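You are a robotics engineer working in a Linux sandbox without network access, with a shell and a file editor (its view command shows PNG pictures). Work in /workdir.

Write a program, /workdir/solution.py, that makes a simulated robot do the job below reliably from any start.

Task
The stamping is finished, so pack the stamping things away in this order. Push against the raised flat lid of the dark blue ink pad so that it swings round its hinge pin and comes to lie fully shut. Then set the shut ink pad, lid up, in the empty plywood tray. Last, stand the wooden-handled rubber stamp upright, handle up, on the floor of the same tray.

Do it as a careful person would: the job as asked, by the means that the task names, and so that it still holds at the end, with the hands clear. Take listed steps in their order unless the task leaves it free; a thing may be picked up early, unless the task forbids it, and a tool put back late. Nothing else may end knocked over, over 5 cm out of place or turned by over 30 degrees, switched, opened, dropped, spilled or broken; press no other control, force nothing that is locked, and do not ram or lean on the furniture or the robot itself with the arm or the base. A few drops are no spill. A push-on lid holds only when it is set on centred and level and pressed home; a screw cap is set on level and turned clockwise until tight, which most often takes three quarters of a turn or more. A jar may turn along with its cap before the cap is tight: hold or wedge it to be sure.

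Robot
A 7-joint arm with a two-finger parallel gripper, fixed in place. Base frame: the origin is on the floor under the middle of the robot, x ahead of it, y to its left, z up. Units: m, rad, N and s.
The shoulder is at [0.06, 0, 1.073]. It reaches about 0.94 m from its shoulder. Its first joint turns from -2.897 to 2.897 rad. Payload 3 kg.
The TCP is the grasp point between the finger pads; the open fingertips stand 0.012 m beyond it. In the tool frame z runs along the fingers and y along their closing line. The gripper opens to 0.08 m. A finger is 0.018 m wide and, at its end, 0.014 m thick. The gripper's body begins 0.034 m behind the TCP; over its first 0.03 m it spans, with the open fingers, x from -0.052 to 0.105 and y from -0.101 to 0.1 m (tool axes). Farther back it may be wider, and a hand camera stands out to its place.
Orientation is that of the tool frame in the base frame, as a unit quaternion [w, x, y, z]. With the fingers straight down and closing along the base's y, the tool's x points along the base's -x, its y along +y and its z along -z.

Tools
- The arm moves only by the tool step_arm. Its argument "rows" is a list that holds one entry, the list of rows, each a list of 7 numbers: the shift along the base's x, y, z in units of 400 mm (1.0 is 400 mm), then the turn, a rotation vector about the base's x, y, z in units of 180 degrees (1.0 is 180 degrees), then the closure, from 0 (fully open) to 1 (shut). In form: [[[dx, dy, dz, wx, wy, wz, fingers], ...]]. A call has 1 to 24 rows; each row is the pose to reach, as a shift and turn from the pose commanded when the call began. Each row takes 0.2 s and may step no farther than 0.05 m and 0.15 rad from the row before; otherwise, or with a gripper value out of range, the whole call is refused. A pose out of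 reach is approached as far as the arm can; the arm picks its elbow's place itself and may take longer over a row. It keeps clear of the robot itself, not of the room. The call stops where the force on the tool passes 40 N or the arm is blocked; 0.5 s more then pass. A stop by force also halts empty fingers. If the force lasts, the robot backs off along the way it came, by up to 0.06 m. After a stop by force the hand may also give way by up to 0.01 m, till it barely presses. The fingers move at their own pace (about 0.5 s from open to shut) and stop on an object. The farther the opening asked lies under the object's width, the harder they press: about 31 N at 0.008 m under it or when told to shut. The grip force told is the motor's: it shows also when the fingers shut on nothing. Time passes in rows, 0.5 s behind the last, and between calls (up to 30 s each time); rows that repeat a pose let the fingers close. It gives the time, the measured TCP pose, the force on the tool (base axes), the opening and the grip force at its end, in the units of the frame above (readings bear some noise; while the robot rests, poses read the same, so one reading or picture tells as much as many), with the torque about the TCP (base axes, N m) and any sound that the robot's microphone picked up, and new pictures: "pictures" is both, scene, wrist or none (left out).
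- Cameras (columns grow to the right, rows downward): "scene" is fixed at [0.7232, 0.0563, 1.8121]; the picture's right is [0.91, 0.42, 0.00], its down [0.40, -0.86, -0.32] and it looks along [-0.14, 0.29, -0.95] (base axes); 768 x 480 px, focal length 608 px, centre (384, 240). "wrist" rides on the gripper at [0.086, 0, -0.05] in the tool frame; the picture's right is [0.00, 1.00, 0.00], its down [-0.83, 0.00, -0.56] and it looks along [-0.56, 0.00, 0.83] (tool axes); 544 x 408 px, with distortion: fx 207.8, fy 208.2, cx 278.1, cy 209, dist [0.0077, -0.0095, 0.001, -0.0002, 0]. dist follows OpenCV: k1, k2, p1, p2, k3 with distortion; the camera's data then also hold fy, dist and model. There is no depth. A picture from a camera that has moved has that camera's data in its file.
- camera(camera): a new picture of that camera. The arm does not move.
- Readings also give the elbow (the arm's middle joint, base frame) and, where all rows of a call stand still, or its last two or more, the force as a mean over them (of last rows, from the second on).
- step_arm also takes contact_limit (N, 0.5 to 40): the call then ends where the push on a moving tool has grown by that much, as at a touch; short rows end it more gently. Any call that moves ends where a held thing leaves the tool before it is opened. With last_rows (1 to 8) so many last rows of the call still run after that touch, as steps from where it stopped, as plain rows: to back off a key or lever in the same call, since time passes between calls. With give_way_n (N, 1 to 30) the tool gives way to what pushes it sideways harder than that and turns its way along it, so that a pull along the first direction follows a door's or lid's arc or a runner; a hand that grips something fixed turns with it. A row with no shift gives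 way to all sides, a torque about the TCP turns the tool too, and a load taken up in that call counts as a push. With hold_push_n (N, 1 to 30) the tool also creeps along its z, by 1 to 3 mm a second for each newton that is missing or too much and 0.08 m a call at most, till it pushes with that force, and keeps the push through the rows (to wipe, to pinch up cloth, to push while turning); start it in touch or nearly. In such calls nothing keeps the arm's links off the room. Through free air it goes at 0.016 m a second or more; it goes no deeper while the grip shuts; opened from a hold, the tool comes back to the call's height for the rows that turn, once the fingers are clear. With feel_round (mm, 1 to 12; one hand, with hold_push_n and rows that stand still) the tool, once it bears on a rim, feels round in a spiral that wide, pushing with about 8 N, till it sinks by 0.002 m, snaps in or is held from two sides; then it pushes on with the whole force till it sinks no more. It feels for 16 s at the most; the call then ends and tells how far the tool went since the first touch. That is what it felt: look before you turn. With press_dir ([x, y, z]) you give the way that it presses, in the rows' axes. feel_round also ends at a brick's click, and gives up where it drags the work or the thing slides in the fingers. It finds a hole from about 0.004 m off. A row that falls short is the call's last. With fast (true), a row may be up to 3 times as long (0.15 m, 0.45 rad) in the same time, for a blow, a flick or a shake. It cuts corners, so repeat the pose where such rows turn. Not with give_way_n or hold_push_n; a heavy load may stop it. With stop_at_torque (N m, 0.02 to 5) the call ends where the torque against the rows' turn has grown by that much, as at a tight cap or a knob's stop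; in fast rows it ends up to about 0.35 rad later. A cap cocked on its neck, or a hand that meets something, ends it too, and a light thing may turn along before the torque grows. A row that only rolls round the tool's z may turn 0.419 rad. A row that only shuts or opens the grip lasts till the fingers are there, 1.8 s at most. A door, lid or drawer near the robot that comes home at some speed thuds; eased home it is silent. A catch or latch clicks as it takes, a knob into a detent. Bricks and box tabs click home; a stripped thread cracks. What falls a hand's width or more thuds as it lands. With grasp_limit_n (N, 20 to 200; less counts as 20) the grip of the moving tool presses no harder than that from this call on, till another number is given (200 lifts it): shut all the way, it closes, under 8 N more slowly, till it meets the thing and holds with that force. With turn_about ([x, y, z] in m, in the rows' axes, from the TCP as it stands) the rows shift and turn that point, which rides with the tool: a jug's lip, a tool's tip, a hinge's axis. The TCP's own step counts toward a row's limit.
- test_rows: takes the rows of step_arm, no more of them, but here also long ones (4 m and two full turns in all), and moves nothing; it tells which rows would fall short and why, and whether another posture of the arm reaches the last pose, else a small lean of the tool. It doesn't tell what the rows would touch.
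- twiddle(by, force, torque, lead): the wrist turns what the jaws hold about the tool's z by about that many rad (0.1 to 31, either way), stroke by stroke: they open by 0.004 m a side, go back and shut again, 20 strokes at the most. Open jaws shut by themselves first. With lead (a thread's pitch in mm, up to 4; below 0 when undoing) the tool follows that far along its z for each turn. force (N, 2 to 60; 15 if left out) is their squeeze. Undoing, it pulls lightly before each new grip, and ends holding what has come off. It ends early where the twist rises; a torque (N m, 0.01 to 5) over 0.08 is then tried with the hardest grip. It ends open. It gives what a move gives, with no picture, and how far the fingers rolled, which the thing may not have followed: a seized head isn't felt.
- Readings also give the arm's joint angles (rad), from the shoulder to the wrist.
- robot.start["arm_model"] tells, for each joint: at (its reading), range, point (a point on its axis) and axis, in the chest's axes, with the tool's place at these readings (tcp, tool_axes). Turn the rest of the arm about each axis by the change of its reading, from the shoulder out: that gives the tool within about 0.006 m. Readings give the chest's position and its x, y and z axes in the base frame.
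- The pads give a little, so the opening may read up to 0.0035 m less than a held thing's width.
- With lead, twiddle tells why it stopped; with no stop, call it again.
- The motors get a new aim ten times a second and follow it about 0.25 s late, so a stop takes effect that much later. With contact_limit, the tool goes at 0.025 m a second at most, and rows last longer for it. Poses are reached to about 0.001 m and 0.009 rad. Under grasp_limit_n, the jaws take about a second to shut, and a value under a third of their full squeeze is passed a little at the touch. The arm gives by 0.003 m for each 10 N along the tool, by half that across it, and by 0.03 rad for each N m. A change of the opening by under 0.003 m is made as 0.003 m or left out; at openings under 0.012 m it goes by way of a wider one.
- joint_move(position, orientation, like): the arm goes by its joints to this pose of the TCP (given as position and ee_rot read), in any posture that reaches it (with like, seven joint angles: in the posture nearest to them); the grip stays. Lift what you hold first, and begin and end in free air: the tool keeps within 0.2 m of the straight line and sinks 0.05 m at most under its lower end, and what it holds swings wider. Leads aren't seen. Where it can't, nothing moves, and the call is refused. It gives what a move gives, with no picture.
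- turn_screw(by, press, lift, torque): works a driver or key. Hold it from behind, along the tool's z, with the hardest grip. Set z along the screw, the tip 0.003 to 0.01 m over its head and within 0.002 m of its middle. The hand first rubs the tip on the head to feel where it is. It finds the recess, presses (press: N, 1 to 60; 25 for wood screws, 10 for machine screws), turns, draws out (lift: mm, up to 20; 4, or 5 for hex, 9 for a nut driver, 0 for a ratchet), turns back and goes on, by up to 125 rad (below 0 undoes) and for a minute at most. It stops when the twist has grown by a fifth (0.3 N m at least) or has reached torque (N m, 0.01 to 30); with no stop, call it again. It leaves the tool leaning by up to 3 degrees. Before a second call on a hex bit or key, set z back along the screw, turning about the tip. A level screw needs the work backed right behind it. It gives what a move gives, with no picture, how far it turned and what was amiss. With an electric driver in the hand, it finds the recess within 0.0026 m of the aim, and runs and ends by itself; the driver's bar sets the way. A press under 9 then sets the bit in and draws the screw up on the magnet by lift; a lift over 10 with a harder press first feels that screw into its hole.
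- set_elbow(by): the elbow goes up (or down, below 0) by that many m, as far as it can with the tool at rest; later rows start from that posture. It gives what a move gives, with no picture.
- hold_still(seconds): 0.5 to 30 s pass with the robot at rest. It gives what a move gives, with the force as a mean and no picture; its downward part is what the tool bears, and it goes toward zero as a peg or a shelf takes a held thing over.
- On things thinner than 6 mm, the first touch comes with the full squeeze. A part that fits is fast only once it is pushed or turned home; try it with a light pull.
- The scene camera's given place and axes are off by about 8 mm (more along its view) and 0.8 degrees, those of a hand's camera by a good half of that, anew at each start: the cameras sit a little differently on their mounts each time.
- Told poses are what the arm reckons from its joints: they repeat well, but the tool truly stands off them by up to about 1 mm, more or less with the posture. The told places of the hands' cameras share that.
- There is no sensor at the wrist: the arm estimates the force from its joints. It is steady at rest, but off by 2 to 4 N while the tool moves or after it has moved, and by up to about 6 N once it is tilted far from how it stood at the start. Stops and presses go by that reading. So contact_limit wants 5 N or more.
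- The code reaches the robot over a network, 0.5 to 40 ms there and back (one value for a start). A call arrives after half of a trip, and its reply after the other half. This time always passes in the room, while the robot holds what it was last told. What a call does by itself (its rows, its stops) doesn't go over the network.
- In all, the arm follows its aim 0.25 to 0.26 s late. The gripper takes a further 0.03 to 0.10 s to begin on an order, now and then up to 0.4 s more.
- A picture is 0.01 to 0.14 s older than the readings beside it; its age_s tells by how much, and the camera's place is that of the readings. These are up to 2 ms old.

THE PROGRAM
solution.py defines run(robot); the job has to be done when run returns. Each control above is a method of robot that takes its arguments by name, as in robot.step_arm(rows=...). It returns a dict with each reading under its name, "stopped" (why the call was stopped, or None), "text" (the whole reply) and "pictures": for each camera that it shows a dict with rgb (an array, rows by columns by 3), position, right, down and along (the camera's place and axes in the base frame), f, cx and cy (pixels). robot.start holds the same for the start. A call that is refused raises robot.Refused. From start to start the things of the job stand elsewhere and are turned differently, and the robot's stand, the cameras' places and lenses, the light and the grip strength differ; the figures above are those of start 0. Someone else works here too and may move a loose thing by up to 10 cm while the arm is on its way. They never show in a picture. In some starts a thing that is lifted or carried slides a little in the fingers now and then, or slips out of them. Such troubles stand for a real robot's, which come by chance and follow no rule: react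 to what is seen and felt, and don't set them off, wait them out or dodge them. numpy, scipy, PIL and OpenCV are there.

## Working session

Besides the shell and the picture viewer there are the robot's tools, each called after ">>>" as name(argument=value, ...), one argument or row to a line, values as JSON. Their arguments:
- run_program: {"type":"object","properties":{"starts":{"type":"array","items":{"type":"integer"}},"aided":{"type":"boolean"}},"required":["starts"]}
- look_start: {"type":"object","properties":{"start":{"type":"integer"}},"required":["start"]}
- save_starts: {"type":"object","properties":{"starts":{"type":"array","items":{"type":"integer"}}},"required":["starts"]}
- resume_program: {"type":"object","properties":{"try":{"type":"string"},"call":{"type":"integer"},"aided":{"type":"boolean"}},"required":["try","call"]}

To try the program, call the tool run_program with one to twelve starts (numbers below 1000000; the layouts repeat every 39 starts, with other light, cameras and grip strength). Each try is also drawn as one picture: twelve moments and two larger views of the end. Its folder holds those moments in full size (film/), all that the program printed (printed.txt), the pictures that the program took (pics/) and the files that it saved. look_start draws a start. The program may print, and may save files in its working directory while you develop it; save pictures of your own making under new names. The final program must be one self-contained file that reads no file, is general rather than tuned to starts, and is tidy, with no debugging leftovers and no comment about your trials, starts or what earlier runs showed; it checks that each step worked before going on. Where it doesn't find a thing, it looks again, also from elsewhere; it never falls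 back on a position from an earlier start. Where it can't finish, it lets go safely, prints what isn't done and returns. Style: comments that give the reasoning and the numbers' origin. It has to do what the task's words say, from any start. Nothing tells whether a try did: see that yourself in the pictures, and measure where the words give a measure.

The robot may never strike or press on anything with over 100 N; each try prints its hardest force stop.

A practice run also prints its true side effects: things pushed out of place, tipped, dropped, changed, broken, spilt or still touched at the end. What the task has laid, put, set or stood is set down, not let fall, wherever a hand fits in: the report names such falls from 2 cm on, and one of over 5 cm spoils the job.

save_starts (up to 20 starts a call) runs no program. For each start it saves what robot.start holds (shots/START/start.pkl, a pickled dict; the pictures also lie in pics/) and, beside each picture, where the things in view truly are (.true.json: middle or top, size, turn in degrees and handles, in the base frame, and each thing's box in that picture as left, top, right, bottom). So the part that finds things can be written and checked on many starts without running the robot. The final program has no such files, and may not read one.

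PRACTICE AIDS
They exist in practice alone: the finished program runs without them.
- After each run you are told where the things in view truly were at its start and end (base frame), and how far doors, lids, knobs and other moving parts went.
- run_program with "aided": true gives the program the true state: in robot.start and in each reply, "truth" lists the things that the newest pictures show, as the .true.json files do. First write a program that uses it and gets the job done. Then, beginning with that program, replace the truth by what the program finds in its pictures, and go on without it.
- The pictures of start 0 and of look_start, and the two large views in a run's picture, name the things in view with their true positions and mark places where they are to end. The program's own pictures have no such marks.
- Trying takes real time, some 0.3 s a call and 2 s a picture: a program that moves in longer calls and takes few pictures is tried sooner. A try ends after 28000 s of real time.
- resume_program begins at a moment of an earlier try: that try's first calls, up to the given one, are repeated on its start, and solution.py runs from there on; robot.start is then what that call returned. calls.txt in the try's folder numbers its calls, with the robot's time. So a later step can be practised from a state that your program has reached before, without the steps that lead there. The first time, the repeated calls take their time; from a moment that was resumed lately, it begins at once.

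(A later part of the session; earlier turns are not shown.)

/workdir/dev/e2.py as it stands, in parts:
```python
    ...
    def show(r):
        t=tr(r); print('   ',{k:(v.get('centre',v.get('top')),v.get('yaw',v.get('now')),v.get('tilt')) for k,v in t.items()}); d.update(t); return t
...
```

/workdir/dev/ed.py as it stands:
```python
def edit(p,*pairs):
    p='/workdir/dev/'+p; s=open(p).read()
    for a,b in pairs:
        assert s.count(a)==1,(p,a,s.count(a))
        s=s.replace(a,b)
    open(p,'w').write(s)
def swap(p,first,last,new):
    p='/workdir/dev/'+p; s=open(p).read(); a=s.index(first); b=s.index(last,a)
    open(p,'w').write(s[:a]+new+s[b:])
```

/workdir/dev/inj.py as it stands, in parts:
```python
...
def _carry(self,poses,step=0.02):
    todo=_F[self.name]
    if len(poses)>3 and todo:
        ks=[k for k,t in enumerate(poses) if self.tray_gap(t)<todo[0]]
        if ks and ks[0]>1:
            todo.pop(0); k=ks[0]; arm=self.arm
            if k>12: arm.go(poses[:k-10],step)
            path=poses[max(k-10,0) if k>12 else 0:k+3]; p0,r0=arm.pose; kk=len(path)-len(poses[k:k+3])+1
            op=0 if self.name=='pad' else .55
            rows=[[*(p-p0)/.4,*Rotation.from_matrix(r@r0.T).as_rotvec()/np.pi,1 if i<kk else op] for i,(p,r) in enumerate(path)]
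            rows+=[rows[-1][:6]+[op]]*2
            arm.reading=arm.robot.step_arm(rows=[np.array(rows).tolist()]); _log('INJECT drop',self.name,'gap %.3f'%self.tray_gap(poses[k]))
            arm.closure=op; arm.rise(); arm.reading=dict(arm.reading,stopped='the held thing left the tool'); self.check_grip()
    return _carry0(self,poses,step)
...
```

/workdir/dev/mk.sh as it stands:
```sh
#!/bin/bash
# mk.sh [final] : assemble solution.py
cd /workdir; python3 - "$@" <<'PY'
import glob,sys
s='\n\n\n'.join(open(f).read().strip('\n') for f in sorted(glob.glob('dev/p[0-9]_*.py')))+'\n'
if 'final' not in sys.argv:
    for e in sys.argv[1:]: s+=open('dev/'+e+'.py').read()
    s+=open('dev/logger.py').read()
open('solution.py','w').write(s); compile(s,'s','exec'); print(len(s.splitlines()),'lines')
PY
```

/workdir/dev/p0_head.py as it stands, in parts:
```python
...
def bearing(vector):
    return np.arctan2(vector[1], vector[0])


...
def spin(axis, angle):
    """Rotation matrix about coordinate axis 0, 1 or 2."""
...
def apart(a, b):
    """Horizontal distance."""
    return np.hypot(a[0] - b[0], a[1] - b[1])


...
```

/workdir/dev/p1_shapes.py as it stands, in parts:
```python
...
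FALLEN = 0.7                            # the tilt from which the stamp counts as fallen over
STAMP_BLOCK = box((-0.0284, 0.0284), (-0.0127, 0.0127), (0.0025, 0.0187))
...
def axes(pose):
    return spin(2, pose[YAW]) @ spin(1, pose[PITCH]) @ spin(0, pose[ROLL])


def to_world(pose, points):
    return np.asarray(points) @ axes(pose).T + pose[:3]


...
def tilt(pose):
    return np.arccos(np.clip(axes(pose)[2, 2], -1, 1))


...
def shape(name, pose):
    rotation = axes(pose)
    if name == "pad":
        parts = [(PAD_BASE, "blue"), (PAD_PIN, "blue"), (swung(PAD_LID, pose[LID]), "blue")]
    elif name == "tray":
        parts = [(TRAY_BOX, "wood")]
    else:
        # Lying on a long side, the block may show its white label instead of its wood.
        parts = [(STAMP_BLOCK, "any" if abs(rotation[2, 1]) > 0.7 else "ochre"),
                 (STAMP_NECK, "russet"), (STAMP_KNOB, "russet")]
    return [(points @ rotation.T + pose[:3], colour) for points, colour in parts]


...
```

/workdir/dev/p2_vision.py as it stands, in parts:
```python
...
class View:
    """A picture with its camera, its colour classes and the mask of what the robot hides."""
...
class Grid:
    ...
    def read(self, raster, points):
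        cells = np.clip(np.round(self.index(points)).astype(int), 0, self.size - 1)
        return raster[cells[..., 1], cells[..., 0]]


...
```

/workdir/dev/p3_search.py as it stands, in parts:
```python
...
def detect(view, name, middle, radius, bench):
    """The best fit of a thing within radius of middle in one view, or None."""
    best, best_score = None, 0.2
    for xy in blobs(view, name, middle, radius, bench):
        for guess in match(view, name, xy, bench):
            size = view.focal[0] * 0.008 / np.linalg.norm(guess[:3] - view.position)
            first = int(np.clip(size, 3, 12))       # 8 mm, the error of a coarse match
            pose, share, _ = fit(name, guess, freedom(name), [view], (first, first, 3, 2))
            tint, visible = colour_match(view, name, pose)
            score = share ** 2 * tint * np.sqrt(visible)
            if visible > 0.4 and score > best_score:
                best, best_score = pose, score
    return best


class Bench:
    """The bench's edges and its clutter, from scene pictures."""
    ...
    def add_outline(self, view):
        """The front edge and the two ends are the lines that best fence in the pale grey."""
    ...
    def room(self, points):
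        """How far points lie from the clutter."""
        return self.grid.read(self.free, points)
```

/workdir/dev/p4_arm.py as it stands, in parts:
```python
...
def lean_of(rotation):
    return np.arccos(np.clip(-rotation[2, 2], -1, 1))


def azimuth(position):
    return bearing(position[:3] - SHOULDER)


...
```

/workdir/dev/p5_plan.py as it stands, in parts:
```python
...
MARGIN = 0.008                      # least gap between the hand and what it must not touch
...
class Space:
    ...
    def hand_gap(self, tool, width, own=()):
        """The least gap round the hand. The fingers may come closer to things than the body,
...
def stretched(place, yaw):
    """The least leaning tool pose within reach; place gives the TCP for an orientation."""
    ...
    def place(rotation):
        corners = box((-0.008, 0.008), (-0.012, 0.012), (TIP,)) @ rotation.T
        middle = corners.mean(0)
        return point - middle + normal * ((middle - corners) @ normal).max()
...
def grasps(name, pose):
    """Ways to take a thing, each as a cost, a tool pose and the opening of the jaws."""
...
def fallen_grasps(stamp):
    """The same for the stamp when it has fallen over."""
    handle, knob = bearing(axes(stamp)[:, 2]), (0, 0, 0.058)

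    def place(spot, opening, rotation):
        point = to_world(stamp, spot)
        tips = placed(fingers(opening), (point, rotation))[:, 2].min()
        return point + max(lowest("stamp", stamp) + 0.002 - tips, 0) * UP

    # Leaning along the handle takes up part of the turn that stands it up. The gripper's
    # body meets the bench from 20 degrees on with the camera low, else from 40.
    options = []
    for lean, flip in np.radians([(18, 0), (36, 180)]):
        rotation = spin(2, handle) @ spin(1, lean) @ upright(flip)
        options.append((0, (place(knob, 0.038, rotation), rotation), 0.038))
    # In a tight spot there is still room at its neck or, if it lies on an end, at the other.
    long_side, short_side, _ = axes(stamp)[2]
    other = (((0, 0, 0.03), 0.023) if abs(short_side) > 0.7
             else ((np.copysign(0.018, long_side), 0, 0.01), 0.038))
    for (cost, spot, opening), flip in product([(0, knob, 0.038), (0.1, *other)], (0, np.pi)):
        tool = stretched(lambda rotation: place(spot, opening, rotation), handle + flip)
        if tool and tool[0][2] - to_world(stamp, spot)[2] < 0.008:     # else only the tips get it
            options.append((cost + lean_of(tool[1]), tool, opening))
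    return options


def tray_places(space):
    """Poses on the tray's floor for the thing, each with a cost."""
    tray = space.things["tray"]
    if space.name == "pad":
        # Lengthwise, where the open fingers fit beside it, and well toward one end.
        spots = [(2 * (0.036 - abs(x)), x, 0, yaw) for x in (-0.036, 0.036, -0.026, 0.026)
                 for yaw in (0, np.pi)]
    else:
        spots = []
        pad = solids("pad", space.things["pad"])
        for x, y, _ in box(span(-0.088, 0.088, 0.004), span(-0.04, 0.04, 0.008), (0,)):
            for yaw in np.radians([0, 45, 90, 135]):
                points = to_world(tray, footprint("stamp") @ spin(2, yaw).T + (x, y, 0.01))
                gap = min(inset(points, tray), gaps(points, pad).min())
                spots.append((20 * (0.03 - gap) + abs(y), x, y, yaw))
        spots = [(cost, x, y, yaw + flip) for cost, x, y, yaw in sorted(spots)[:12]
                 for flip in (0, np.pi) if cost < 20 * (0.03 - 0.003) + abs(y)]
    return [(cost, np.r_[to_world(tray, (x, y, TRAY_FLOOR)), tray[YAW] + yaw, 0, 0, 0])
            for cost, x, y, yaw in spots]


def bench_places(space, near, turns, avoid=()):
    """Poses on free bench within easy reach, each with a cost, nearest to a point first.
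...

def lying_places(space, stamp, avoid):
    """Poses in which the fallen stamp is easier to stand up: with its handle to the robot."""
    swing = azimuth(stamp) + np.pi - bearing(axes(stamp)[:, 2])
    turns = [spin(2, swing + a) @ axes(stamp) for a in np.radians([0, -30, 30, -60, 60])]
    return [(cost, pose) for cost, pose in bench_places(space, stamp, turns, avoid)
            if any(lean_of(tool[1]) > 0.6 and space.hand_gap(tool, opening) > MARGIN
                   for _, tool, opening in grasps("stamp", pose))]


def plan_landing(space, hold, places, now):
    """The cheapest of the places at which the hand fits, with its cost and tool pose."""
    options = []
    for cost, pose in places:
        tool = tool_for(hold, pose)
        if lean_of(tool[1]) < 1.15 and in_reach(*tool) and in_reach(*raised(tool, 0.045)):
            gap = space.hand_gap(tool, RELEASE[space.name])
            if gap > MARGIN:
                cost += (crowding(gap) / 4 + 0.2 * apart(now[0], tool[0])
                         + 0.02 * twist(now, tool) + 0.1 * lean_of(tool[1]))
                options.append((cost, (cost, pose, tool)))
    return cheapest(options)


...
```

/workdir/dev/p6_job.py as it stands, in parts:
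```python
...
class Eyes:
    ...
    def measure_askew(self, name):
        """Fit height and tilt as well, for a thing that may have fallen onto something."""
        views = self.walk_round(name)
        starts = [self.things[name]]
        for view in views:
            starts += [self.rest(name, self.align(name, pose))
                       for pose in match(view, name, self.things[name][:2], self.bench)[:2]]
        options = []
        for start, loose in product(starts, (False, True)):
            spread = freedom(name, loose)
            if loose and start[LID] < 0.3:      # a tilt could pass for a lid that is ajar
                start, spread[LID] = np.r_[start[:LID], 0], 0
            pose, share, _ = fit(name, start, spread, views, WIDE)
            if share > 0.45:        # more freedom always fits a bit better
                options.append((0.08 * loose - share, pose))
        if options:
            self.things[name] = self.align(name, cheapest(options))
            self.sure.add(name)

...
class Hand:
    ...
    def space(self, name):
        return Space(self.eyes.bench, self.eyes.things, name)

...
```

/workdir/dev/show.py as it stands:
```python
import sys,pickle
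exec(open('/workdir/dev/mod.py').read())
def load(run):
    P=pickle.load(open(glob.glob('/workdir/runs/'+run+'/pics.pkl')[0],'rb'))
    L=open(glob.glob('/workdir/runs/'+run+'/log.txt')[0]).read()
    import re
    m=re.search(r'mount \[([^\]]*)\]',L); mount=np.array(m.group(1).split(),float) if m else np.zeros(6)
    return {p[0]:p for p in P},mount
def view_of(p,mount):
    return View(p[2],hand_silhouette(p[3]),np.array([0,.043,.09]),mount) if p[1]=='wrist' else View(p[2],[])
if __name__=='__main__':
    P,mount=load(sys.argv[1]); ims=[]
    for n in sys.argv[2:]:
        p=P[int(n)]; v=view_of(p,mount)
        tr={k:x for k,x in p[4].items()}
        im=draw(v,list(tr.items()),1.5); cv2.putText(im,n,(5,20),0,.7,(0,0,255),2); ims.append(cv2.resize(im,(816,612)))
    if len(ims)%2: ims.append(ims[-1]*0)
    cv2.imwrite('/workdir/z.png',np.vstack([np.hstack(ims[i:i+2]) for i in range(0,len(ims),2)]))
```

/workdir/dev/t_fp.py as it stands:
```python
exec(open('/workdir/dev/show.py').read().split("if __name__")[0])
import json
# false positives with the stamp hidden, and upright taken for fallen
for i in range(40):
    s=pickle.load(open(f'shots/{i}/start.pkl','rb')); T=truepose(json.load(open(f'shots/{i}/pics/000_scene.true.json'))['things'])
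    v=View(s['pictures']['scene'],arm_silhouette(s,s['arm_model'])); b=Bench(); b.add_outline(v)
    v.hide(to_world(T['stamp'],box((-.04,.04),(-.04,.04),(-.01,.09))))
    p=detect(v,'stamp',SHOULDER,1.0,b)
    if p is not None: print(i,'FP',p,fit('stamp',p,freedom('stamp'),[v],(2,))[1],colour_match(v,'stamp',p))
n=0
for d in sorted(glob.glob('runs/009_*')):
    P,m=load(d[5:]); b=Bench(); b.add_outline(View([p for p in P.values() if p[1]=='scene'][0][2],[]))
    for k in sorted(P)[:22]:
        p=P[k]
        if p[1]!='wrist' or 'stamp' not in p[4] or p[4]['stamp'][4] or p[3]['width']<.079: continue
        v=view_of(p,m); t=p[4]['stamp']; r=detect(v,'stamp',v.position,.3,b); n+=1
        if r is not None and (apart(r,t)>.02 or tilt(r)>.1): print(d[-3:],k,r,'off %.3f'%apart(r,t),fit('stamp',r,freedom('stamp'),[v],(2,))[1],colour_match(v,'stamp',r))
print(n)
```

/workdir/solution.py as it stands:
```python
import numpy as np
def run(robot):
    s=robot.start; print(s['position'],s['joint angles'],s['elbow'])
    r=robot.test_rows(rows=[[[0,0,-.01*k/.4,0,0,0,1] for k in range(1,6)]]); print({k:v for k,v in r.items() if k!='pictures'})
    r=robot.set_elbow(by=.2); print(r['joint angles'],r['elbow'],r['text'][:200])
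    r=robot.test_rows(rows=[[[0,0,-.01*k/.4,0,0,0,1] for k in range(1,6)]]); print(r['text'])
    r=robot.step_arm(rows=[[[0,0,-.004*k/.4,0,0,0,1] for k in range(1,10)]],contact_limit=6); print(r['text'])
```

```bash
cd /workdir && sed -i 's/if share > 0.45:        # more freedom/if share > 0.55:        # more freedom/' dev/p6_job.py; sleep 20; cat /tmp/up.txt; cat dev/res.py
```

```text
('bench', 'NONE(0 places, 2 grasps)') 1
('bench', 'NONE(1 places, 0 grasps)') 1
('bench', 'NONE(1 places, 1 grasps)') 1
('bench', 'lay stand36in') 15
('bench', 'lay stand36out') 21
('bench', 'stand18in') 30
('bench', 'stand36in') 5
('bench', 'stand36out') 4
('end', 'lay stand18in') 1
('end', 'lay stand36in') 10
('end', 'lay stand36out') 8
('end', 'stand18in') 14
('end', 'stand36in') 6
('in', 'NONE(1 places, 0 grasps)') 6
('in', 'lay stand36in') 4
('in', 'lay stand36out') 24
('in', 'stand18in') 5
('near', 'NONE(0 places, 2 grasps)') 2
('near', 'NONE(1 places, 0 grasps)') 4
('near', 'NONE(1 places, 2 grasps)') 1
('near', 'lay stand18in') 1
('near', 'lay stand36in') 2
('near', 'lay stand36out') 13
('near', 'stand18in') 13
('near', 'stand36in') 1
('near', 'stand36out') 2
168.73175168037415

# ---- resume shim
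import pickle as _p0
_Job0=Job.__init__
def _ji(self,robot):
    if 'arm_model' not in robot.start or not robot.start.get('pictures',{}).get('wrist'):
        o=robot.step_arm(rows=[[[0,0,0,0,0,0,1-min(robot.start.get('width',.08),.08)/.08]]],pictures='both')
        o['arm_model']={'at': [-0.12846, -0.43267, -0.19809, 2.68868, -0.10891, 0.88069, -0.23963], 'range': [[-2.86234, 2.86234], [-1.72788, 1.72788], [-2.86234, 2.86234], [0.10472, 3.03687], [-2.86234, 2.86234], [-0.57596, 3.12414], [-3.64774, 2.07694]], 'point': [[0.06, 0.0, 0.0], [0.06, 0.0, 0.0], [-0.0714, 0.017, 0.2869], [-0.0007, -0.0085, 0.3208], [0.3356, -0.1, 0.1397], [0.3356, -0.1, 0.1397], [0.4211, -0.121, 0.0327]], 'axis': [[0.0, 0.0, 1.0], [0.1281, 0.9918, 0.0], [-0.4159, 0.0537, 0.9078], [0.3028, 0.9495, 0.0825], [0.7492, -0.1836, -0.6364], [0.2369, 0.9715, -0.0014], [-0.0001, -0.0014, -1.0]], 'slides': [False, False, False, False, False, False, False], 'tcp': [0.4211, -0.1212, -0.0673], 'tool_axes': [[-1.0, -0.0005, 0.0001], [-0.0005, 1.0, -0.0014], [-0.0001, -0.0014, -1.0]]}; robot.start=o
    _Job0(self,robot); self.arm.rise(1.0)
    self.things['stamp']=np.r_[self.arm.pose[0][:2],BENCH_Z,0,0,0,0]
Job.__init__=_ji
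```

```bash
cd /workdir && python3 - <<'E'
exec(open('dev/ed.py').read())
swap('p5_plan.py',"    # In a tight spot there is still room","def tray_places",'''    # From above, each as cost, spot, opening and yaw. In a tight spot there may still be room
    # at its neck or at an end of its block; lying on one end, it has the other in the air.
    ways = [(0, knob, 0.038, handle)]
    long_side, short_side, _ = axes(stamp)[2]
    if abs(short_side) > 0.7:
        ways += [(0.1, (0, 0, 0.03), 0.023, handle)]
        ways += [(0.2, (x, 0, 0.0095), 0.031, handle + np.pi / 2) for x in (-0.02, 0.02)]
    else:
        ways += [(0.1, (np.copysign(0.018, long_side), 0, 0.01), 0.038, handle)]
    for (cost, spot, opening, yaw), flip in product(ways, (0, np.pi)):
        tool = stretched(lambda rotation: place(spot, opening, rotation), yaw + flip)
        if tool and tool[0][2] - to_world(stamp, spot)[2] < 0.008:  # else only the tips get it
            options.append((cost + lean_of(tool[1]), tool, opening))
    return options


''')
swap('p5_plan.py',"def lying_places","def plan_landing",'''def lying_places(space, stamp, avoid):
    """Poses in which the fallen stamp is easier to stand up: in the open and in line with
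    the arm, where the hand can lean well along its handle."""
    swing = azimuth(stamp) - bearing(axes(stamp)[:, 2])
    turns = [spin(2, swing + a) @ axes(stamp) for a in np.radians([0, -30, 30, 180, -150, 150])]
    return [(cost, pose) for cost, pose in bench_places(space, stamp, turns, avoid)
            if any(lean_of(tool[1]) > 0.6 and space.hand_gap(tool, opening) > MARGIN
                   for _, tool, opening in grasps("stamp", pose))]


''')
edit('p1_shapes.py',
('''        # Lying on a long side, the block may show its white label instead of its wood.
        parts = [(STAMP_BLOCK, "any" if abs(rotation[2, 1]) > 0.7 else "ochre"),''',
'''        # Fallen over, the block may show its white label or its red rubber instead of wood.
        parts = [(STAMP_BLOCK, "any" if tilt(pose) > FALLEN else "ochre"),'''))
E
(python3 dev/t_up.py 1 > /tmp/up.txt 2>&1 &) ; python3 - <<'E'
exec(open('/workdir/dev/show.py').read().split("if __name__")[0])
for run in ('012_start116','012_start106','012_start111','012_start114','012_start115','011_start107','011_start108','011_start110'):
    P,m=load(run); sc=[p for p in P.values() if p[1]=='scene']; b=Bench(); b.add_outline(View(sc[0][2],[])); n=0; o=''
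    for k in sorted(P):
        p=P[k]; t=p[4].get('stamp')
        if t is None or t[4]<.1 or p[3]['width']<.079: continue
        v=view_of(p,m); c=t[:3]+.035*UP
        if p[1]=='wrist' and apart(p[3]['position'],c)>.1: continue
        r=detect(v,'stamp',c,.2,b); n+=1
        o+=' %s%d:'%(p[1][0],k)+('None' if r is None else '%.0fmm/t%.0f-%.0f'%(1e3*apart(to_world(r,(0,0,.035)),c),np.degrees(tilt(r)),np.degrees(t[4])))
        if n>9: break
    print(run,o)
E
python3 dev/t_fp.py; cat /tmp/up.txt
```

```text
012_start116  w76:5mm/t110-111 w78:None s79:None s81:12mm/t110-111 w84:3mm/t110-111 s85:None s87:13mm/t110-111 w90:4mm/t110-111 s91:None s93:12mm/t110-111
012_start106  w27:1mm/t90-90 w29:1mm/t90-90 s44:9mm/t90-90 s46:9mm/t90-90 w58:1mm/t90-90 w60:1mm/t90-90 w62:None w82:0mm/t90-90 w124:1mm/t90-90 w126:2mm/t90-90
012_start111  w120:1mm/t90-90 w124:1mm/t90-90 w126:1mm/t90-90 w139:1mm/t90-90 w142:0mm/t90-90 w144:None
012_start114  w118:3mm/t90-90 w120:2mm/t90-90 w131:2mm/t90-90 w133:2mm/t90-90 w154:2mm/t90-90 w158:2mm/t90-90 w160:2mm/t90-90
012_start115  w67:1mm/t90-90 w73:1mm/t90-90 w79:1mm/t90-90 w85:2mm/t90-90 w91:2mm/t90-90 w97:2mm/t90-90 w103:2mm/t90-90 w109:2mm/t90-90 w115:2mm/t90-90 w121:2mm/t90-90
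011_start107  w267:None w269:None s270:None s272:6mm/t90-90 w275:None w277:None w279:12mm/t90-90 w281:None w283:None w286:None
011_start108  w222:None w224:None s225:None s227:19mm/t0-12 w230:None w232:None w234:4mm/t0-12 w236:None w238:None w240:None
011_start110  w136:1mm/t90-90 w140:2mm/t90-90 w142:2mm/t90-90 w154:1mm/t90-90 w156:1mm/t90-90 w158:2mm/t90-90 w170:1mm/t90-90 w172:2mm/t90-90 w174:2mm/t90-90 w186:1mm/t90-90
3 FP [0.5851 0.826  0.793  1.8831 1.9199 0.     0.    ] 0.5384615384615384 (np.float32(1.0), np.float32(0.6681997))
t95 60 [0.335  0.5458 0.773  0.9161 0.     1.5708 0.    ] off 0.014 0.9855072463768116 (np.float32(0.85095525), np.float32(0.93388605))
189
```

```bash
cd /workdir && python3 - <<'E'
exec(open('dev/ed.py').read())
edit('p3_search.py',
('''            if visible > 0.4 and score > best_score:
''','''            # Other wooden things on the bench can pass for the stamp when it has fallen over.
            clutter = tilt(pose) > FALLEN and bench.room(to_world(pose, (0, 0, 0.056))) == 0
            if visible > 0.4 and score > best_score and not clutter:
'''))
exec(open('/workdir/dev/show.py').read().split("if __name__")[0])
ims=[]
for run,ks in (('011_start107',(269,277)),('011_start108',(224,232))):
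    P,m=load(run)
    for k in ks: ims.append(np.asarray(P[k][2]['rgb'])[:,:,::-1].astype(np.uint8)[60:330,100:440])
cv2.imwrite('z.png',np.hstack(ims))
E
cat /tmp/up.txt
```

```text
(no output)
```

View /workdir/z.png

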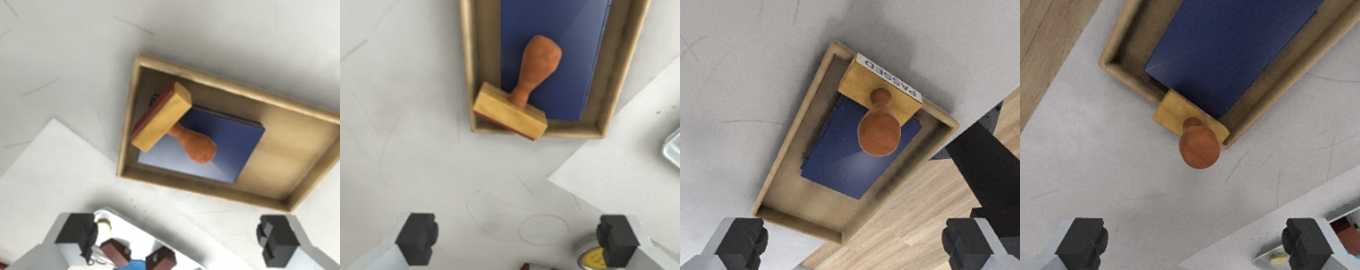

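```bash
cd /workdir && sleep 30; cat /tmp/up.txt; sed -i 's/^DROP_PAD,DROP_STAMP,SHOVES=.*/DROP_PAD,DROP_STAMP,SHOVES=0,1,0/' dev/inj.py; sed -i 's/            if k>12: arm.go(poses\[:k-10\],step)/            if k>12: _carry0(self,poses[:k-10],step)/' dev/inj.py; dev/mk.sh inj
```

```text
1858 lines
```

>>> run_program(
  starts=[106,115,116,114,142,154],
  aided=true,
)

```text
start 106: the program ran to its end; ended at 199 s after 132 calls; force stops 0; side effects: none; picture: runs/014_start106/film.png
truly, at the start (base frame, m): lid of the ink pad middle [0.382, 0.66, 0.806], turned to 105.0 degrees (shut 0.0, open 180.0); ink pad middle [0.391, 0.613, 0.767], turned 11.0 degrees; plywood tray top [0.023, 0.596, 0.765], turned -131.0 degrees; rubber stamp middle [0.404, 0.536, 0.795], turned 8.0 degrees
truly, at the end (base frame, m): lid of the ink pad middle [0.046, 0.625, 0.781], turned to -0.0 degrees (shut 0.0, open 180.0); ink pad middle [0.046, 0.625, 0.772], turned 49.0 degrees; plywood tray top [0.023, 0.596, 0.765], turned -131.0 degrees; rubber stamp middle [-0.013, 0.549, 0.8], turned 139.0 degrees; plywood tray middle [0.023, 0.596, 0.771], turned -131.0 degrees; padauk pipe bowl middle [0.017, 0.813, 0.776], turned -85.0 degrees; oblong dish middle [0.045, 0.828, 0.769], turned 2.0 degrees; pat of beeswax middle [0.127, 0.819, 0.769], turned -35.0 degrees; padauk pipe stem middle [0.078, 0.851, 0.776], turned 176.0 degrees; paper towel middle [0.015, 0.865, 0.76], its own corners [[-0.235, 0.725, 0.761], [0.265, 0.725, 0.762], [0.265, 1.005, 0.763], [-0.235, 1.005, 0.76]], 100% lying open; blue polishing cloth middle [0.02, 0.88, 0.773], its own corners [[0.001, 0.849, 0.767], [0.048, 0.86, 0.77], [0.039, 0.906, 0.765], [-0.009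, 0.899, 0.768]], 94% lying open; bloodwood pipe stem middle [-0.187, 0.829, 0.794], turned 63.0 degrees; rubber ring middle [0.064, 0.909, 0.762]; bloodwood pipe bowl middle [-0.187, 0.829, 0.778], turned 63.0 degrees; rubber ring middle [0.079, 0.932, 0.762]; walnut pipe stem middle [-0.163, 0.891, 0.795], turned 55.0 degrees
truly, parts that move: lid of the ink pad turns from 0 (shut) to 180 (open) degrees: 105 at the start, -0 to 105.1 on the way, -0 at the end; switch of the buffer turns from -12 (shut) to 12 (open) degrees: -12 at the start, -12 to -12 on the way, -12 at the end; wheels of the buffer turns from 0 (shut) to 360 (open) degrees: 0 at the start, 0 to 0 on the way, 0 at the end
Trouble: the stamp slipped out of the fingers.
Packed away.

start 115: the program ran to its end; ended at 757 s after 491 calls; force stops 0; side effects: stamp tipped; picture: runs/014_start115/film.png
truly, at the start (base frame, m): lid of the ink pad middle [0.512, 0.668, 0.806], turned to 105.0 degrees (shut 0.0, open 180.0); ink pad middle [0.495, 0.623, 0.767], turned -20.0 degrees; plywood tray top [0.047, 0.614, 0.765], turned 18.0 degrees; rubber stamp middle [0.333, 0.757, 0.795], turned -136.0 degrees; plywood tray middle [0.047, 0.614, 0.771], turned 18.0 degrees
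truly, at the end (base frame, m): lid of the ink pad middle [0.081, 0.626, 0.781], turned to -0.0 degrees (shut 0.0, open 180.0); ink pad middle [0.081, 0.627, 0.772], turned 17.0 degrees; plywood tray top [0.048, 0.614, 0.765], turned 18.0 degrees; rubber stamp middle [0.413, 0.766, 0.781], turned 51.0 degrees
truly, parts that move: lid of the ink pad turns from 0 (shut) to 180 (open) degrees: 105 at the start, -0 to 105.3 on the way, -0 at the end; switch of the buffer turns from -12 (shut) to 12 (open) degrees: -12 at the start, -12 to -12 on the way, -12 at the end; wheels of the buffer turns from 0 (shut) to 360 (open) degrees: 0 at the start, 0 to 0 on the way, 0 at the end
Trouble: the pad slipped out of the fingers.
Trouble: the pad met something on its way down.
Trouble: the pad met something on its way down.
Trouble: the stamp slipped out of the fingers.
Trouble: the stamp slipped out of the fingers.
Trouble: something is no longer where it was.
Trouble: cannot get a good look at the stamp.
Trouble: cannot get a good look at the stamp.
Trouble: cannot get a good look at the stamp.
Trouble: cannot get a good look at the stamp.
Trouble: cannot get a good look at the stamp.
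Trouble: cannot get a good look at the stamp.
Trouble: cannot get a good look at the stamp.
Trouble: cannot get a good look at the stamp.
Trouble: cannot get a good look at the stamp.
Trouble: cannot get a good look at the stamp.
Trouble: cannot get a good look at the stamp.
Not done: stand the stamp in the tray.

start 116: the program ran to its end; ended at 558 s after 439 calls; force stops 0; side effects: stamp tipped; picture: runs/014_start116/film.png
truly, at the start (base frame, m): lid of the ink pad middle [0.765, 0.195, 0.806], turned to 105.0 degrees (shut 0.0, open 180.0); ink pad middle [0.718, 0.206, 0.767], turned -103.0 degrees; plywood tray top [0.165, 0.622, 0.765], turned 54.0 degrees; rubber stamp middle [0.529, 0.345, 0.795], turned -124.0 degrees
truly, at the end (base frame, m): lid of the ink pad middle [0.189, 0.653, 0.781], turned to -0.0 degrees (shut 0.0, open 180.0); ink pad middle [0.189, 0.653, 0.772], turned -126.0 degrees; plywood tray top [0.164, 0.622, 0.765], turned 54.0 degrees; rubber stamp middle [0.311, 0.483, 0.781], turned 52.0 degrees; plywood tray middle [0.164, 0.622, 0.771], turned 54.0 degrees
truly, parts that move: lid of the ink pad turns from 0 (shut) to 180 (open) degrees: 105 at the start, -0 to 105 on the way, -0 at the end; switch of the buffer turns from -12 (shut) to 12 (open) degrees: -12 at the start, -12 to -12 on the way, -12 at the end; left eye shield of the buffer turns from 0 (shut) to 95 (open) degrees: -0 at the start, -0 to -0 on the way, -0 at the end; wheels of the buffer turns from 0 (shut) to 360 (open) degrees: 0 at the start, 0 to 0 on the way, 0 at the end
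Trouble: the stamp slipped out of the fingers.
Trouble: something is no longer where it was.
Trouble: something is no longer where it was.
Trouble: something is no longer where it was.
Trouble: something is no longer where it was.
Trouble: something is no longer where it was.
Trouble: something is no longer where it was.
Trouble: something is no longer where it was.
Trouble: something is no longer where it was.
Trouble: cannot get a good look at the stamp.
Trouble: cannot get a good look at the stamp.
Trouble: cannot get a good look at the stamp.
Trouble: cannot get a good look at the stamp.
Trouble: cannot get a good look at the stamp.
Trouble: cannot get a good look at the stamp.
Trouble: cannot get a good look at the stamp.
Not done: stand the stamp in the tray.

start 114: the program ran to its end; ended at 144 s after 99 calls; force stops 0; side effects: none; picture: runs/014_start114/film.png
truly, at the start (base frame, m): lid of the ink pad middle [0.755, 0.278, 0.806], turned to 105.0 degrees (shut 0.0, open 180.0); ink pad middle [0.739, 0.232, 0.767], turned -20.0 degrees; plywood tray top [0.336, 0.495, 0.765], turned -35.0 degrees; rubber stamp middle [0.665, 0.323, 0.795], turned 160.0 degrees; plywood tray middle [0.336, 0.495, 0.771], turned -35.0 degrees; padauk pipe bowl middle [0.621, 0.598, 0.776], turned -130.0 degrees
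truly, at the end (base frame, m): lid of the ink pad middle [0.367, 0.478, 0.781], turned to -0.0 degrees (shut 0.0, open 180.0); ink pad middle [0.367, 0.478, 0.772], turned -35.0 degrees; plywood tray top [0.336, 0.495, 0.765], turned -35.0 degrees; rubber stamp middle [0.287, 0.534, 0.8], turned -124.0 degrees; plywood tray middle [0.336, 0.495, 0.771], turned -35.0 degrees; padauk pipe bowl middle [0.621, 0.598, 0.776], turned -130.0 degrees; bloodwood pipe stem middle [0.489, 0.754, 0.794], turned 18.0 degrees; rubber ring middle [0.502, 0.743, 0.785]; bloodwood pipe bowl middle [0.489, 0.754, 0.778], turned 18.0 degrees; oblong dish middle [0.653, 0.589, 0.769], turned -43.0 degrees; paper towel middle [0.657, 0.637, 0.76], its own corners [[0.382, 0.714, 0.761], [0.735, 0.361, 0.762], [0.933, 0.559, 0.763], [0.58, 0.912, 0.76]], 100% lying open; padauk pipe stem middle [0.693, 0.582, 0.776], turned 131.0 degrees; walnut pipe stem middle [0.55, 0.781, 0.795], turned 10.0 degrees; pat of beeswax middle [0.704, 0.525, 0.769], turned -80.0 degrees; blue polishing cloth middle [0.671, 0.643, 0.773], its own corners [[0.636, 0.636, 0.767], [0.678, 0.61, 0.77], [0.703, 0.649, 0.765], [0.664, 0.678, 0.768]], 94% lying open; walnut pipe bowl middle [0.55, 0.781, 0.779], turned 10.0 degrees
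truly, parts that move: lid of the ink pad turns from 0 (shut) to 180 (open) degrees: 105 at the start, -0 to 105 on the way, -0 at the end; switch of the buffer turns from -12 (shut) to 12 (open) degrees: -12 at the start, -12 to -12 on the way, -12 at the end
Trouble: the stamp slipped out of the fingers.
Packed away.

start 142: the program ran to its end; ended at 167 s after 118 calls; force stops 0; side effects: none; picture: runs/014_start142/film.png
truly, at the start (base frame, m): lid of the ink pad middle [0.446, 0.755, 0.806], turned to 105.0 degrees (shut 0.0, open 180.0); ink pad middle [0.48, 0.72, 0.767], turned 44.0 degrees; plywood tray top [0.179, 0.684, 0.765], turned 93.0 degrees; rubber stamp middle [0.334, 0.763, 0.795], turned 177.0 degrees
truly, at the end (base frame, m): lid of the ink pad middle [0.181, 0.65, 0.781], turned to -0.0 degrees (shut 0.0, open 180.0); ink pad middle [0.18, 0.65, 0.772], turned 93.0 degrees; plywood tray top [0.179, 0.684, 0.765], turned 93.0 degrees; rubber stamp middle [0.18, 0.749, 0.8], turned -177.0 degrees; plywood tray middle [0.179, 0.684, 0.771], turned 93.0 degrees; pat of beeswax middle [0.127, 0.919, 0.769], turned -35.0 degrees; padauk pipe bowl middle [0.017, 0.913, 0.776], turned -85.0 degrees; oblong dish middle [0.045, 0.928, 0.769], turned 2.0 degrees; padauk pipe stem middle [0.078, 0.952, 0.776], turned 176.0 degrees; lid middle [0.325, 0.985, 0.78], turned 12.0 degrees; paper towel middle [0.015, 0.965, 0.76], its own corners [[-0.235, 0.825, 0.761], [0.265, 0.825, 0.762], [0.265, 1.105, 0.763], [-0.235, 1.105, 0.76]], 100% lying open; blue polishing cloth middle [0.02, 0.98, 0.773], its own corners [[0.001, 0.949, 0.767], [0.048, 0.96, 0.77], [0.039, 1.006, 0.765], [-0.009, 0.999, 0.768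]], 94% lying open; tin of paste wax middle [0.325, 0.985, 0.77], turned 12.0 degrees; rubber ring middle [0.064, 1.009, 0.762]
truly, parts that move: lid of the ink pad turns from 0 (shut) to 180 (open) degrees: 105 at the start, -0 to 105 on the way, -0 at the end; switch of the buffer turns from -12 (shut) to 12 (open) degrees: -12 at the start, -12 to -12 on the way, -12 at the end; left eye shield of the buffer turns from 0 (shut) to 95 (open) degrees: -0 at the start, -0 to -0 on the way, -0 at the end; wheels of the buffer turns from 0 (shut) to 360 (open) degrees: 0 at the start, 0 to 0 on the way, 0 at the end
Trouble: the finger missed the pad.
Trouble: the stamp slipped out of the fingers.
Packed away.

start 154: the program ran to its end; ended at 394 s after 280 calls; force stops 0; side effects: none; picture: runs/014_start154/film.png
truly, at the start (base frame, m): lid of the ink pad middle [0.512, 0.668, 0.806], turned to 105.0 degrees (shut 0.0, open 180.0); ink pad middle [0.495, 0.623, 0.767], turned -20.0 degrees; plywood tray top [0.047, 0.614, 0.765], turned 18.0 degrees; rubber stamp middle [0.333, 0.757, 0.795], turned -136.0 degrees; plywood tray middle [0.047, 0.614, 0.771], turned 18.0 degrees
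truly, at the end (base frame, m): lid of the ink pad middle [0.082, 0.623, 0.781], turned to -0.0 degrees (shut 0.0, open 180.0); ink pad middle [0.082, 0.623, 0.772], turned 17.0 degrees; plywood tray top [0.047, 0.614, 0.765], turned 18.0 degrees; rubber stamp middle [-0.008, 0.598, 0.8], turned -71.0 degrees; plywood tray middle [0.047, 0.614, 0.771], turned 18.0 degrees; padauk pipe bowl middle [0.067, 0.913, 0.776], turned -85.0 degrees; oblong dish middle [0.095, 0.928, 0.769], turned 2.0 degrees; pat of beeswax middle [0.177, 0.919, 0.769], turned -35.0 degrees; padauk pipe stem middle [0.128, 0.952, 0.776], turned 176.0 degrees; paper towel middle [0.065, 0.965, 0.76], its own corners [[-0.185, 0.825, 0.761], [0.315, 0.825, 0.762], [0.315, 1.105, 0.763], [-0.185, 1.105, 0.76]], 100% lying open; blue polishing cloth middle [0.07, 0.98, 0.773], its own corners [[0.051, 0.949, 0.767], [0.098, 0.96, 0.77], [0.089, 1.006, 0.765], [0.041, 0.999, 0.768]], 94% lying open; rubber ring middle [-0.12, 0.93, 0.785]; bloodwood pipe stem middle [-0.137, 0.929, 0.794], turned 63.0 degrees; bloodwood pipe bowl middle [-0.137, 0.929, 0.778], turned 63.0 degrees
truly, parts that move: lid of the ink pad turns from 0 (shut) to 180 (open) degrees: 105 at the start, -0 to 105 on the way, -0 at the end; switch of the buffer turns from -12 (shut) to 12 (open) degrees: -12 at the start, -12 to -12 on the way, -12 at the end; wheels of the buffer turns from 0 (shut) to 360 (open) degrees: 0 at the start, 0 to 0 on the way, 0 at the end
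Trouble: the pad slipped out of the fingers.
Trouble: the stamp slipped out of the fingers.
Trouble: something is no longer where it was.
Trouble: something is no longer where it was.
Trouble: something is no longer where it was.
Trouble: something is no longer where it was.
Trouble: something is no longer where it was.
Trouble: something is no longer where it was.
Trouble: something is no longer where it was.
Trouble: something is no longer where it was.
Packed away.
```

```bash
cd /workdir && cat /tmp/up.txt | tr '\n' ';'; echo; F='grep -v ^....fit'; echo == 116; awk '/slipped/{f=1} f' runs/014_start116/log.txt | grep "obs#\|^! pack\|^! look\|INJ\|> st\|> take\|fit stamp" | cut -c1-140 | sed -n 1,22p; echo == 154;  awk '/stamp slipped/{f=1} f' runs/014_start154/log.txt | grep "obs#\|^! pack\|^! look\|INJ\|> st\|> take\|fit stamp" | cut -c1-140 | sed -n 1,24p
```

```text
('bench', 'lay stand18in') 1;('bench', 'lay stand36in') 16;('bench', 'lay stand36out') 22;('bench', 'stand18in') 30;('bench', 'stand36in') 5;('bench', 'stand36out') 4;('end', 'lay stand36in') 10;('end', 'lay stand36out') 9;('end', 'stand18in') 14;('end', 'stand36in') 6;('in', 'NONE(1 places, 0 grasps)') 2;('in', 'lay stand18in') 1;('in', 'lay stand36in') 12;('in', 'lay stand36out') 19;('in', 'stand18in') 5;('near', 'NONE(1 places, 0 grasps)') 2;('near', 'lay stand18in') 2;('near', 'lay stand36in') 8;('near', 'lay stand36out') 11;('near', 'stand18in') 13;('near', 'stand36in') 1;('near', 'stand36out') 2;268.38296365737915;
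== 116
! pack_stamp: the stamp slipped out of the fingers
     fit stamp n1 share 0.09 tint,vis 0.02 1.00 stamp(0.155 0.571 0.765 y140 t0) E[37.5 -32.3 14.0 y-0.4 T111]
     fit stamp n1 share 0.73 tint,vis 0.57 1.00 stamp(0.143 0.582 0.798 y138 t110) E[25.4 -21.5 47.1 y-2.3 T111]
  obs#68 tray(0.166 0.622 0.760 y53 t0) E[2.4 -0.3 0.0 y-0.6] unsure: stamp pad
     fit stamp n1 share 0.19 tint,vis 0.01 1.00 stamp(0.168 0.562 0.765 y142 t0) E[50.0 -41.3 14.0 y2.3 T111]
  obs#70 stamp(0.152 0.567 0.765 y140 t0) E[34.1 -36.1 14.0 y-0.2 T111] unsure: stamp pad
     fit stamp n1 share 0.65 tint,vis 0.65 1.00 stamp(0.146 0.583 0.798 y142 t110) E[27.9 -20.4 47.1 y1.5 T111]
     fit stamp n1 share 0.65 tint,vis 0.65 1.00 stamp(0.146 0.583 0.798 y142 t110) E[27.9 -20.4 47.1 y1.6 T111]
  obs#76 stamp(0.146 0.583 0.798 y142 t110) E[27.9 -20.4 47.1 y1.5 T111] unsure: pad
     fit stamp n3 share 0.69 tint,vis 0.81 1.00 stamp(0.145 0.581 0.798 y139 t110) E[26.8 -21.7 47.1 y-0.6 T111]
     fit stamp n3 share 0.77 tint,vis 0.80 1.00 stamp(0.145 0.582 0.800 y144 t112) E[27.3 -21.4 48.7 y3.6 T111]
     fit stamp n3 share 0.68 tint,vis 0.81 1.00 stamp(0.145 0.581 0.798 y139 t110) E[27.0 -21.7 47.1 y-0.6 T111]
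     fit stamp n3 share 0.77 tint,vis 0.80 1.00 stamp(0.145 0.582 0.800 y144 t112) E[27.3 -21.4 48.7 y3.9 T111]
     fit stamp n3 share 0.28 tint,vis 0.75 1.00 stamp(0.160 0.598 0.778 y-108 t90) E[42.1 -5.4 27.0 y-68.3 T111]
     fit stamp n3 share 0.29 tint,vis 0.82 1.00 stamp(0.157 0.594 0.773 y-112 t86) E[39.3 -8.5 22.0 y-71.8 T111]
     fit stamp n3 share 0.69 tint,vis 0.81 1.00 stamp(0.145 0.581 0.798 y139 t110) E[26.8 -21.7 47.1 y-0.6 T111]
     fit stamp n3 share 0.77 tint,vis 0.80 1.00 stamp(0.145 0.582 0.800 y144 t112) E[27.3 -21.4 48.7 y3.9 T111]
     fit stamp n3 share 0.68 tint,vis 0.81 1.00 stamp(0.145 0.581 0.798 y140 t110) E[27.2 -21.6 47.1 y-0.3 T111]
     fit stamp n3 share 0.78 tint,vis 0.80 1.00 stamp(0.145 0.582 0.800 y146 t113) E[27.4 -21.3 48.8 y5.7 T111]
     fit stamp n3 share 0.69 tint,vis 0.81 1.00 stamp(0.145 0.581 0.798 y139 t110) E[26.9 -21.7 47.1 y-0.6 T111]
     fit stamp n3 share 0.77 tint,vis 0.80 1.00 stamp(0.145 0.582 0.800 y144 t112) E[27.3 -21.4 48.7 y3.8 T111]
     fit stamp n3 share 0.67 tint,vis 0.80 1.00 stamp(0.145 0.581 0.798 y140 t110) E[27.2 -21.6 47.1 y-0.3 T111]
== 154
! pack_stamp: the stamp slipped out of the fingers
     fit stamp n1 share 0.23 tint,vis 0.09 1.00 stamp(0.095 0.685 0.765 y109 t0) E[25.9 -38.0 21.0 y45.9 T107]
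  obs#102 tray(0.047 0.614 0.760 y18 t0) E[0.4 0.3 0.0 y-0.1] unsure: stamp pad
     fit stamp n1 share 0.14 tint,vis 0.03 1.00 stamp(0.095 0.683 0.765 y85 t0) E[26.2 -40.1 21.0 y21.7 T107]
  obs#104 stamp(0.098 0.676 0.765 y85 t0) E[29.4 -47.2 21.0 y21.6 T107] unsure: stamp pad
     fit stamp n1 share 0.44 tint,vis 0.56 1.00 stamp(0.102 0.715 0.773 y-107 t90) E[33.4 -7.8 29.0 y9.9 T107]
  obs#110 stamp(0.102 0.715 0.773 y-107 t90) E[33.4 -7.8 29.0 y9.9 T107] unsure: pad
     fit stamp n3 share 0.51 tint,vis 0.76 1.00 stamp(0.103 0.715 0.773 y-107 t90) E[34.1 -8.3 29.0 y10.2 T107]
     fit stamp n3 share 0.90 tint,vis 0.76 1.00 stamp(0.100 0.713 0.789 y-117 t106) E[31.5 -10.2 44.6 y0.2 T107]
     fit stamp n3 share 0.51 tint,vis 0.76 1.00 stamp(0.103 0.715 0.773 y-107 t90) E[34.0 -8.3 29.0 y10.2 T107]
     fit stamp n3 share 0.90 tint,vis 0.76 1.00 stamp(0.100 0.713 0.789 y-117 t106) E[31.5 -10.2 44.7 y0.2 T107]
     fit stamp n3 share 0.40 tint,vis 0.70 1.00 stamp(0.094 0.703 0.793 y148 t110) E[25.5 -20.4 49.1 y85.2 T107]
     fit stamp n3 share 0.42 tint,vis 0.74 1.00 stamp(0.100 0.707 0.789 y151 t105) E[31.1 -16.2 45.1 y88.1 T107]
     fit stamp n3 share 0.51 tint,vis 0.76 1.00 stamp(0.103 0.715 0.773 y-107 t90) E[34.0 -8.3 29.0 y10.2 T107]
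     fit stamp n3 share 0.90 tint,vis 0.76 1.00 stamp(0.100 0.713 0.789 y-117 t106) E[31.5 -10.2 44.8 y0.1 T107]
     fit stamp n3 share 0.40 tint,vis 0.70 1.00 stamp(0.094 0.703 0.793 y148 t110) E[25.5 -20.5 49.1 y85.1 T107]
     fit stamp n3 share 0.44 tint,vis 0.70 1.00 stamp(0.098 0.704 0.785 y147 t102) E[28.5 -19.3 41.3 y84.2 T107]
     fit stamp n3 share 0.51 tint,vis 0.76 1.00 stamp(0.103 0.715 0.773 y-107 t90) E[34.0 -8.4 29.0 y10.0 T107]
     fit stamp n3 share 0.90 tint,vis 0.75 1.00 stamp(0.100 0.713 0.789 y-117 t106) E[31.5 -10.3 44.8 y0.0 T107]
     fit stamp n3 share 0.48 tint,vis 0.76 1.00 stamp(0.099 0.712 0.793 y159 t110) E[29.9 -11.3 49.1 y-83.9 T107]
     fit stamp n3 share 0.60 tint,vis 0.78 1.00 stamp(0.103 0.716 0.782 y170 t99) E[34.1 -7.1 38.0 y-72.8 T107]
     fit stamp n1 share 0.84 tint,vis 0.59 1.00 stamp(0.102 0.714 0.789 y-116 t106) E[32.8 -9.3 44.8 y0.7 T107]
  obs#119 pad(0.080 0.623 0.765 y17 t0 l2.3) E[-2.3 0.5 0.0 y0.0 L-0.0] unsure:
> stand_up
```

```bash
cd /workdir && echo == 116; awk '/slipped/{f=1} f' runs/014_start116/log.txt | grep -v "fit \(tray\|pad\)\|n3 share" | awk '/stand_up/{f=1} f' | cut -c1-130 | sed -n 1,62p | grep -v "obs#.*\(tray\|pad\)(\|^! [tsl]"; echo == 154; grep -B7 "^! take" runs/014_start154/log.txt | grep "fit\|obs" | cut -c1-130 | sed -n 1,8p
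```

```text
== 116
> stand_up
> take stamp
> take stamp
   #85 t138.2 step n11 p[0.1325 0.5917 0.9001] lean0 rho-0.99 q0.10,-0.95 F[ 0.3 -1.5 -1.1] w0.0797  
     fit stamp n1 share 0.61 tint,vis 0.18 1.00 stamp(0.146 0.582 0.800 y145 t113) E[28.2 -21.5 48.8 y5.4 T111]
  obs#86 stamp(0.145 0.582 0.800 y146 t113) E[27.4 -21.3 48.8 y5.7 T111] unsure: stamp
! pack_stamp: something is no longer where it was
> empty
> look tray
   #87 t140.0 step n3 p[0.1665 0.622  0.9297] lean0 rho-0.99 q0.09,-0.96 F[-0.5 -1.7 -1.7] w0.0797  
     fit stamp n1 share 0.69 tint,vis 0.37 1.00 stamp(0.145 0.582 0.800 y145 t113) E[26.7 -21.2 48.8 y5.3 T111]
> look stamp
   #89 t141.5 step n3 p[0.1455 0.5817 0.9003] lean0 rho-0.99 q0.11,-0.95 F[ 0.9 -2.  -0.4] w0.0797  
     fit stamp n1 share 0.64 tint,vis 0.12 1.00 stamp(0.146 0.581 0.801 y145 t113) E[28.3 -21.8 49.5 y4.6 T111]
  obs#90 stamp(0.145 0.582 0.801 y146 t113) E[27.4 -21.3 49.5 y5.7 T111] unsure: stamp pad
   #92 t144.0 step n7 p[-0.0319  0.5929  1.0003] lean0 rho-0.00 q0.16,0.03 F[-0.2 -1.8 -1. ] w0.0797  
  survey stamp(0.131 0.585 0.798 y139 t110) E[13.4 -17.6 47.1 y-1.1 T111]
   #95 t147.0 step n6 p[0.1323 0.5853 0.8999] lean0 rho-0.00 q0.01,0.00 F[ 0.4 -2.1  0.2] w0.0797  
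     fit stamp n1 share 0.12 tint,vis 0.52 1.00 stamp(0.138 0.585 0.798 y145 t110) E[19.9 -17.6 47.1 y5.2 T111]
     fit stamp n1 share 0.67 tint,vis 0.65 1.00 stamp(0.146 0.582 0.798 y142 t110) E[28.1 -20.6 47.1 y1.5 T111]
  obs#96 stamp(0.146 0.582 0.798 y142 t110) E[28.1 -20.6 47.1 y1.5 T111] unsure: pad
   #97 t149.7 step n8 p[0.1457 0.5824 0.9003] lean0 rho0.80 q-0.14,0.76 F[-0.6 -1.6 -1.6] w0.0797  
   #99 t153.1 step n14 p[0.1465 0.5825 0.9501] lean0 rho-0.80 q0.12,-0.78 F[ 0.  -0.5 -1.3] w0.0797  
   #101 t156.2 step n13 p[0.1462 0.5827 0.8997] lean0 rho-2.35 q0.27,-2.26 F[-1.4 -0.2  0.2] w0.0797  
  ASKEW stamp(0.145 0.581 0.800 y144 t112) E[26.9 -21.7 48.8 y3.5 T111]
> look pad
   #103 t158.8 step n4 p[0.1909 0.6527 0.9001] lean0 rho-2.35 q0.24,-2.25 F[-0.8 -2.4 -1.6] w0.0797  
     fit stamp n1 share 0.87 tint,vis 0.78 1.00 stamp(0.145 0.581 0.800 y146 t112) E[26.9 -21.5 48.8 y5.8 T111]
> pack_stamp
> stand_up
> take stamp
> take stamp
   #105 t162.4 step n11 p[0.1317 0.592  0.8998] lean0 rho-0.98 q0.05,-0.95 F[ 0.  -3.  -0.3] w0.0797  
     fit stamp n1 share 0.54 tint,vis 0.18 1.00 stamp(0.146 0.581 0.800 y143 t112) E[28.3 -22.0 48.8 y2.5 T111]
  obs#106 stamp(0.145 0.581 0.800 y144 t112) E[26.9 -21.7 48.8 y3.5 T111] unsure: stamp
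! pack_stamp: something is no longer where it was
> empty
> look tray
   #107 t164.2 step n3 p[0.1668 0.6212 0.9302] lean0 rho-0.98 q0.04,-0.96 F[-0.3 -2.5 -2.1] w0.0797  
     fit stamp n1 share 0.71 tint,vis 0.36 1.00 stamp(0.145 0.582 0.800 y144 t112) E[27.4 -21.3 48.8 y3.9 T111]
> look stamp
   #109 t165.9 step n3 p[0.144  0.5813 0.8997] lean0 rho-0.98 q0.06,-0.96 F[ 1.3 -1.2 -1.9] w0.0797  
     fit stamp n1 share 0.46 tint,vis 0.12 1.00 stamp(0.144 0.582 0.800 y145 t112) E[25.9 -21.3 49.4 y5.2 T111]
  obs#110 stamp(0.145 0.581 0.800 y144 t112) E[26.9 -21.7 49.4 y3.5 T111] unsure: stamp pad
   #112 t168.4 step n7 p[-0.0306  0.5925  1.0001] lean0 rho-0.00 q0.07,0.01 F[ 1.3 -0.7  0.8] w0.0797  
  survey stamp(0.132 0.584 0.798 y138 t110) E[13.6 -19.1 47.1 y-2.4 T111]
   #115 t171.0 step n6 p[0.1314 0.5844 0.8999] lean0 rho-0.00 q-0.07,-0.03 F[ 0.3 -1.9  0. ] w0.0797  
     fit stamp n1 share 0.67 tint,vis 0.65 1.00 stamp(0.146 0.582 0.798 y141 t110) E[27.7 -20.5 47.1 y1.3 T111]
     fit stamp n1 share 0.66 tint,vis 0.65 1.00 stamp(0.146 0.583 0.798 y142 t110) E[27.8 -20.4 47.1 y1.5 T111]
  obs#116 stamp(0.146 0.582 0.798 y141 t110) E[27.7 -20.5 47.1 y1.3 T111] unsure: pad
   #117 t173.6 step n8 p[0.1456 0.5824 0.9002] lean0 rho0.80 q-0.18,0.74 F[-0.7 -1.5 -1.2] w0.0797  
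   #119 t177.0 step n14 p[0.1457 0.5825 0.9503] lean0 rho-0.80 q0.03,-0.79 F[ 0.3 -1.  -1.8] w0.0797  
   #121 t180.2 step n13 p[0.1459 0.5825 0.8994] lean0 rho-2.35 q0.23,-2.27 F[ 0.  -0.8  0.1] w0.0797  
  ASKEW stamp(0.145 0.581 0.800 y145 t113) E[27.1 -21.5 49.3 y4.8 T111]
> look pad
== 154
     fit tray n1 share 0.40 tint,vis 0.54 0.99 tray(0.048 0.616 0.760 y18 t0) E[1.2 1.6 0.0 y0.2]
     fit stamp n1 share 0.83 tint,vis 0.58 1.00 stamp(0.102 0.713 0.789 y-116 t106) E[33.3 -10.1 44.8 y0.9 T107]
     fit pad n1 share 0.98 tint,vis 0.96 0.99 pad(0.082 0.623 0.765 y17 t0 l2.6) E[-0.1 0.0 0.0 y0.2 L-0.0]
  obs#121 stamp(0.102 0.713 0.789 y-116 t106) E[33.3 -10.1 44.8 y0.9 T107] unsure:
     fit stamp n1 share 0.54 tint,vis 0.44 1.00 stamp(0.102 0.713 0.789 y-118 t106) E[32.6 -10.3 44.8 y-0.8 T107]
  obs#123 stamp(0.102 0.713 0.789 y-116 t106) E[33.3 -10.1 44.8 y0.9 T107] unsure: stamp
     fit tray n1 share 0.40 tint,vis 0.54 0.99 tray(0.048 0.615 0.760 y18 t0) E[1.2 1.3 0.0 y0.2]
     fit stamp n1 share 0.80 tint,vis 0.58 1.00 stamp(0.102 0.713 0.789 y-116 t106) E[33.1 -10.3 44.5 y1.0 T107]
```

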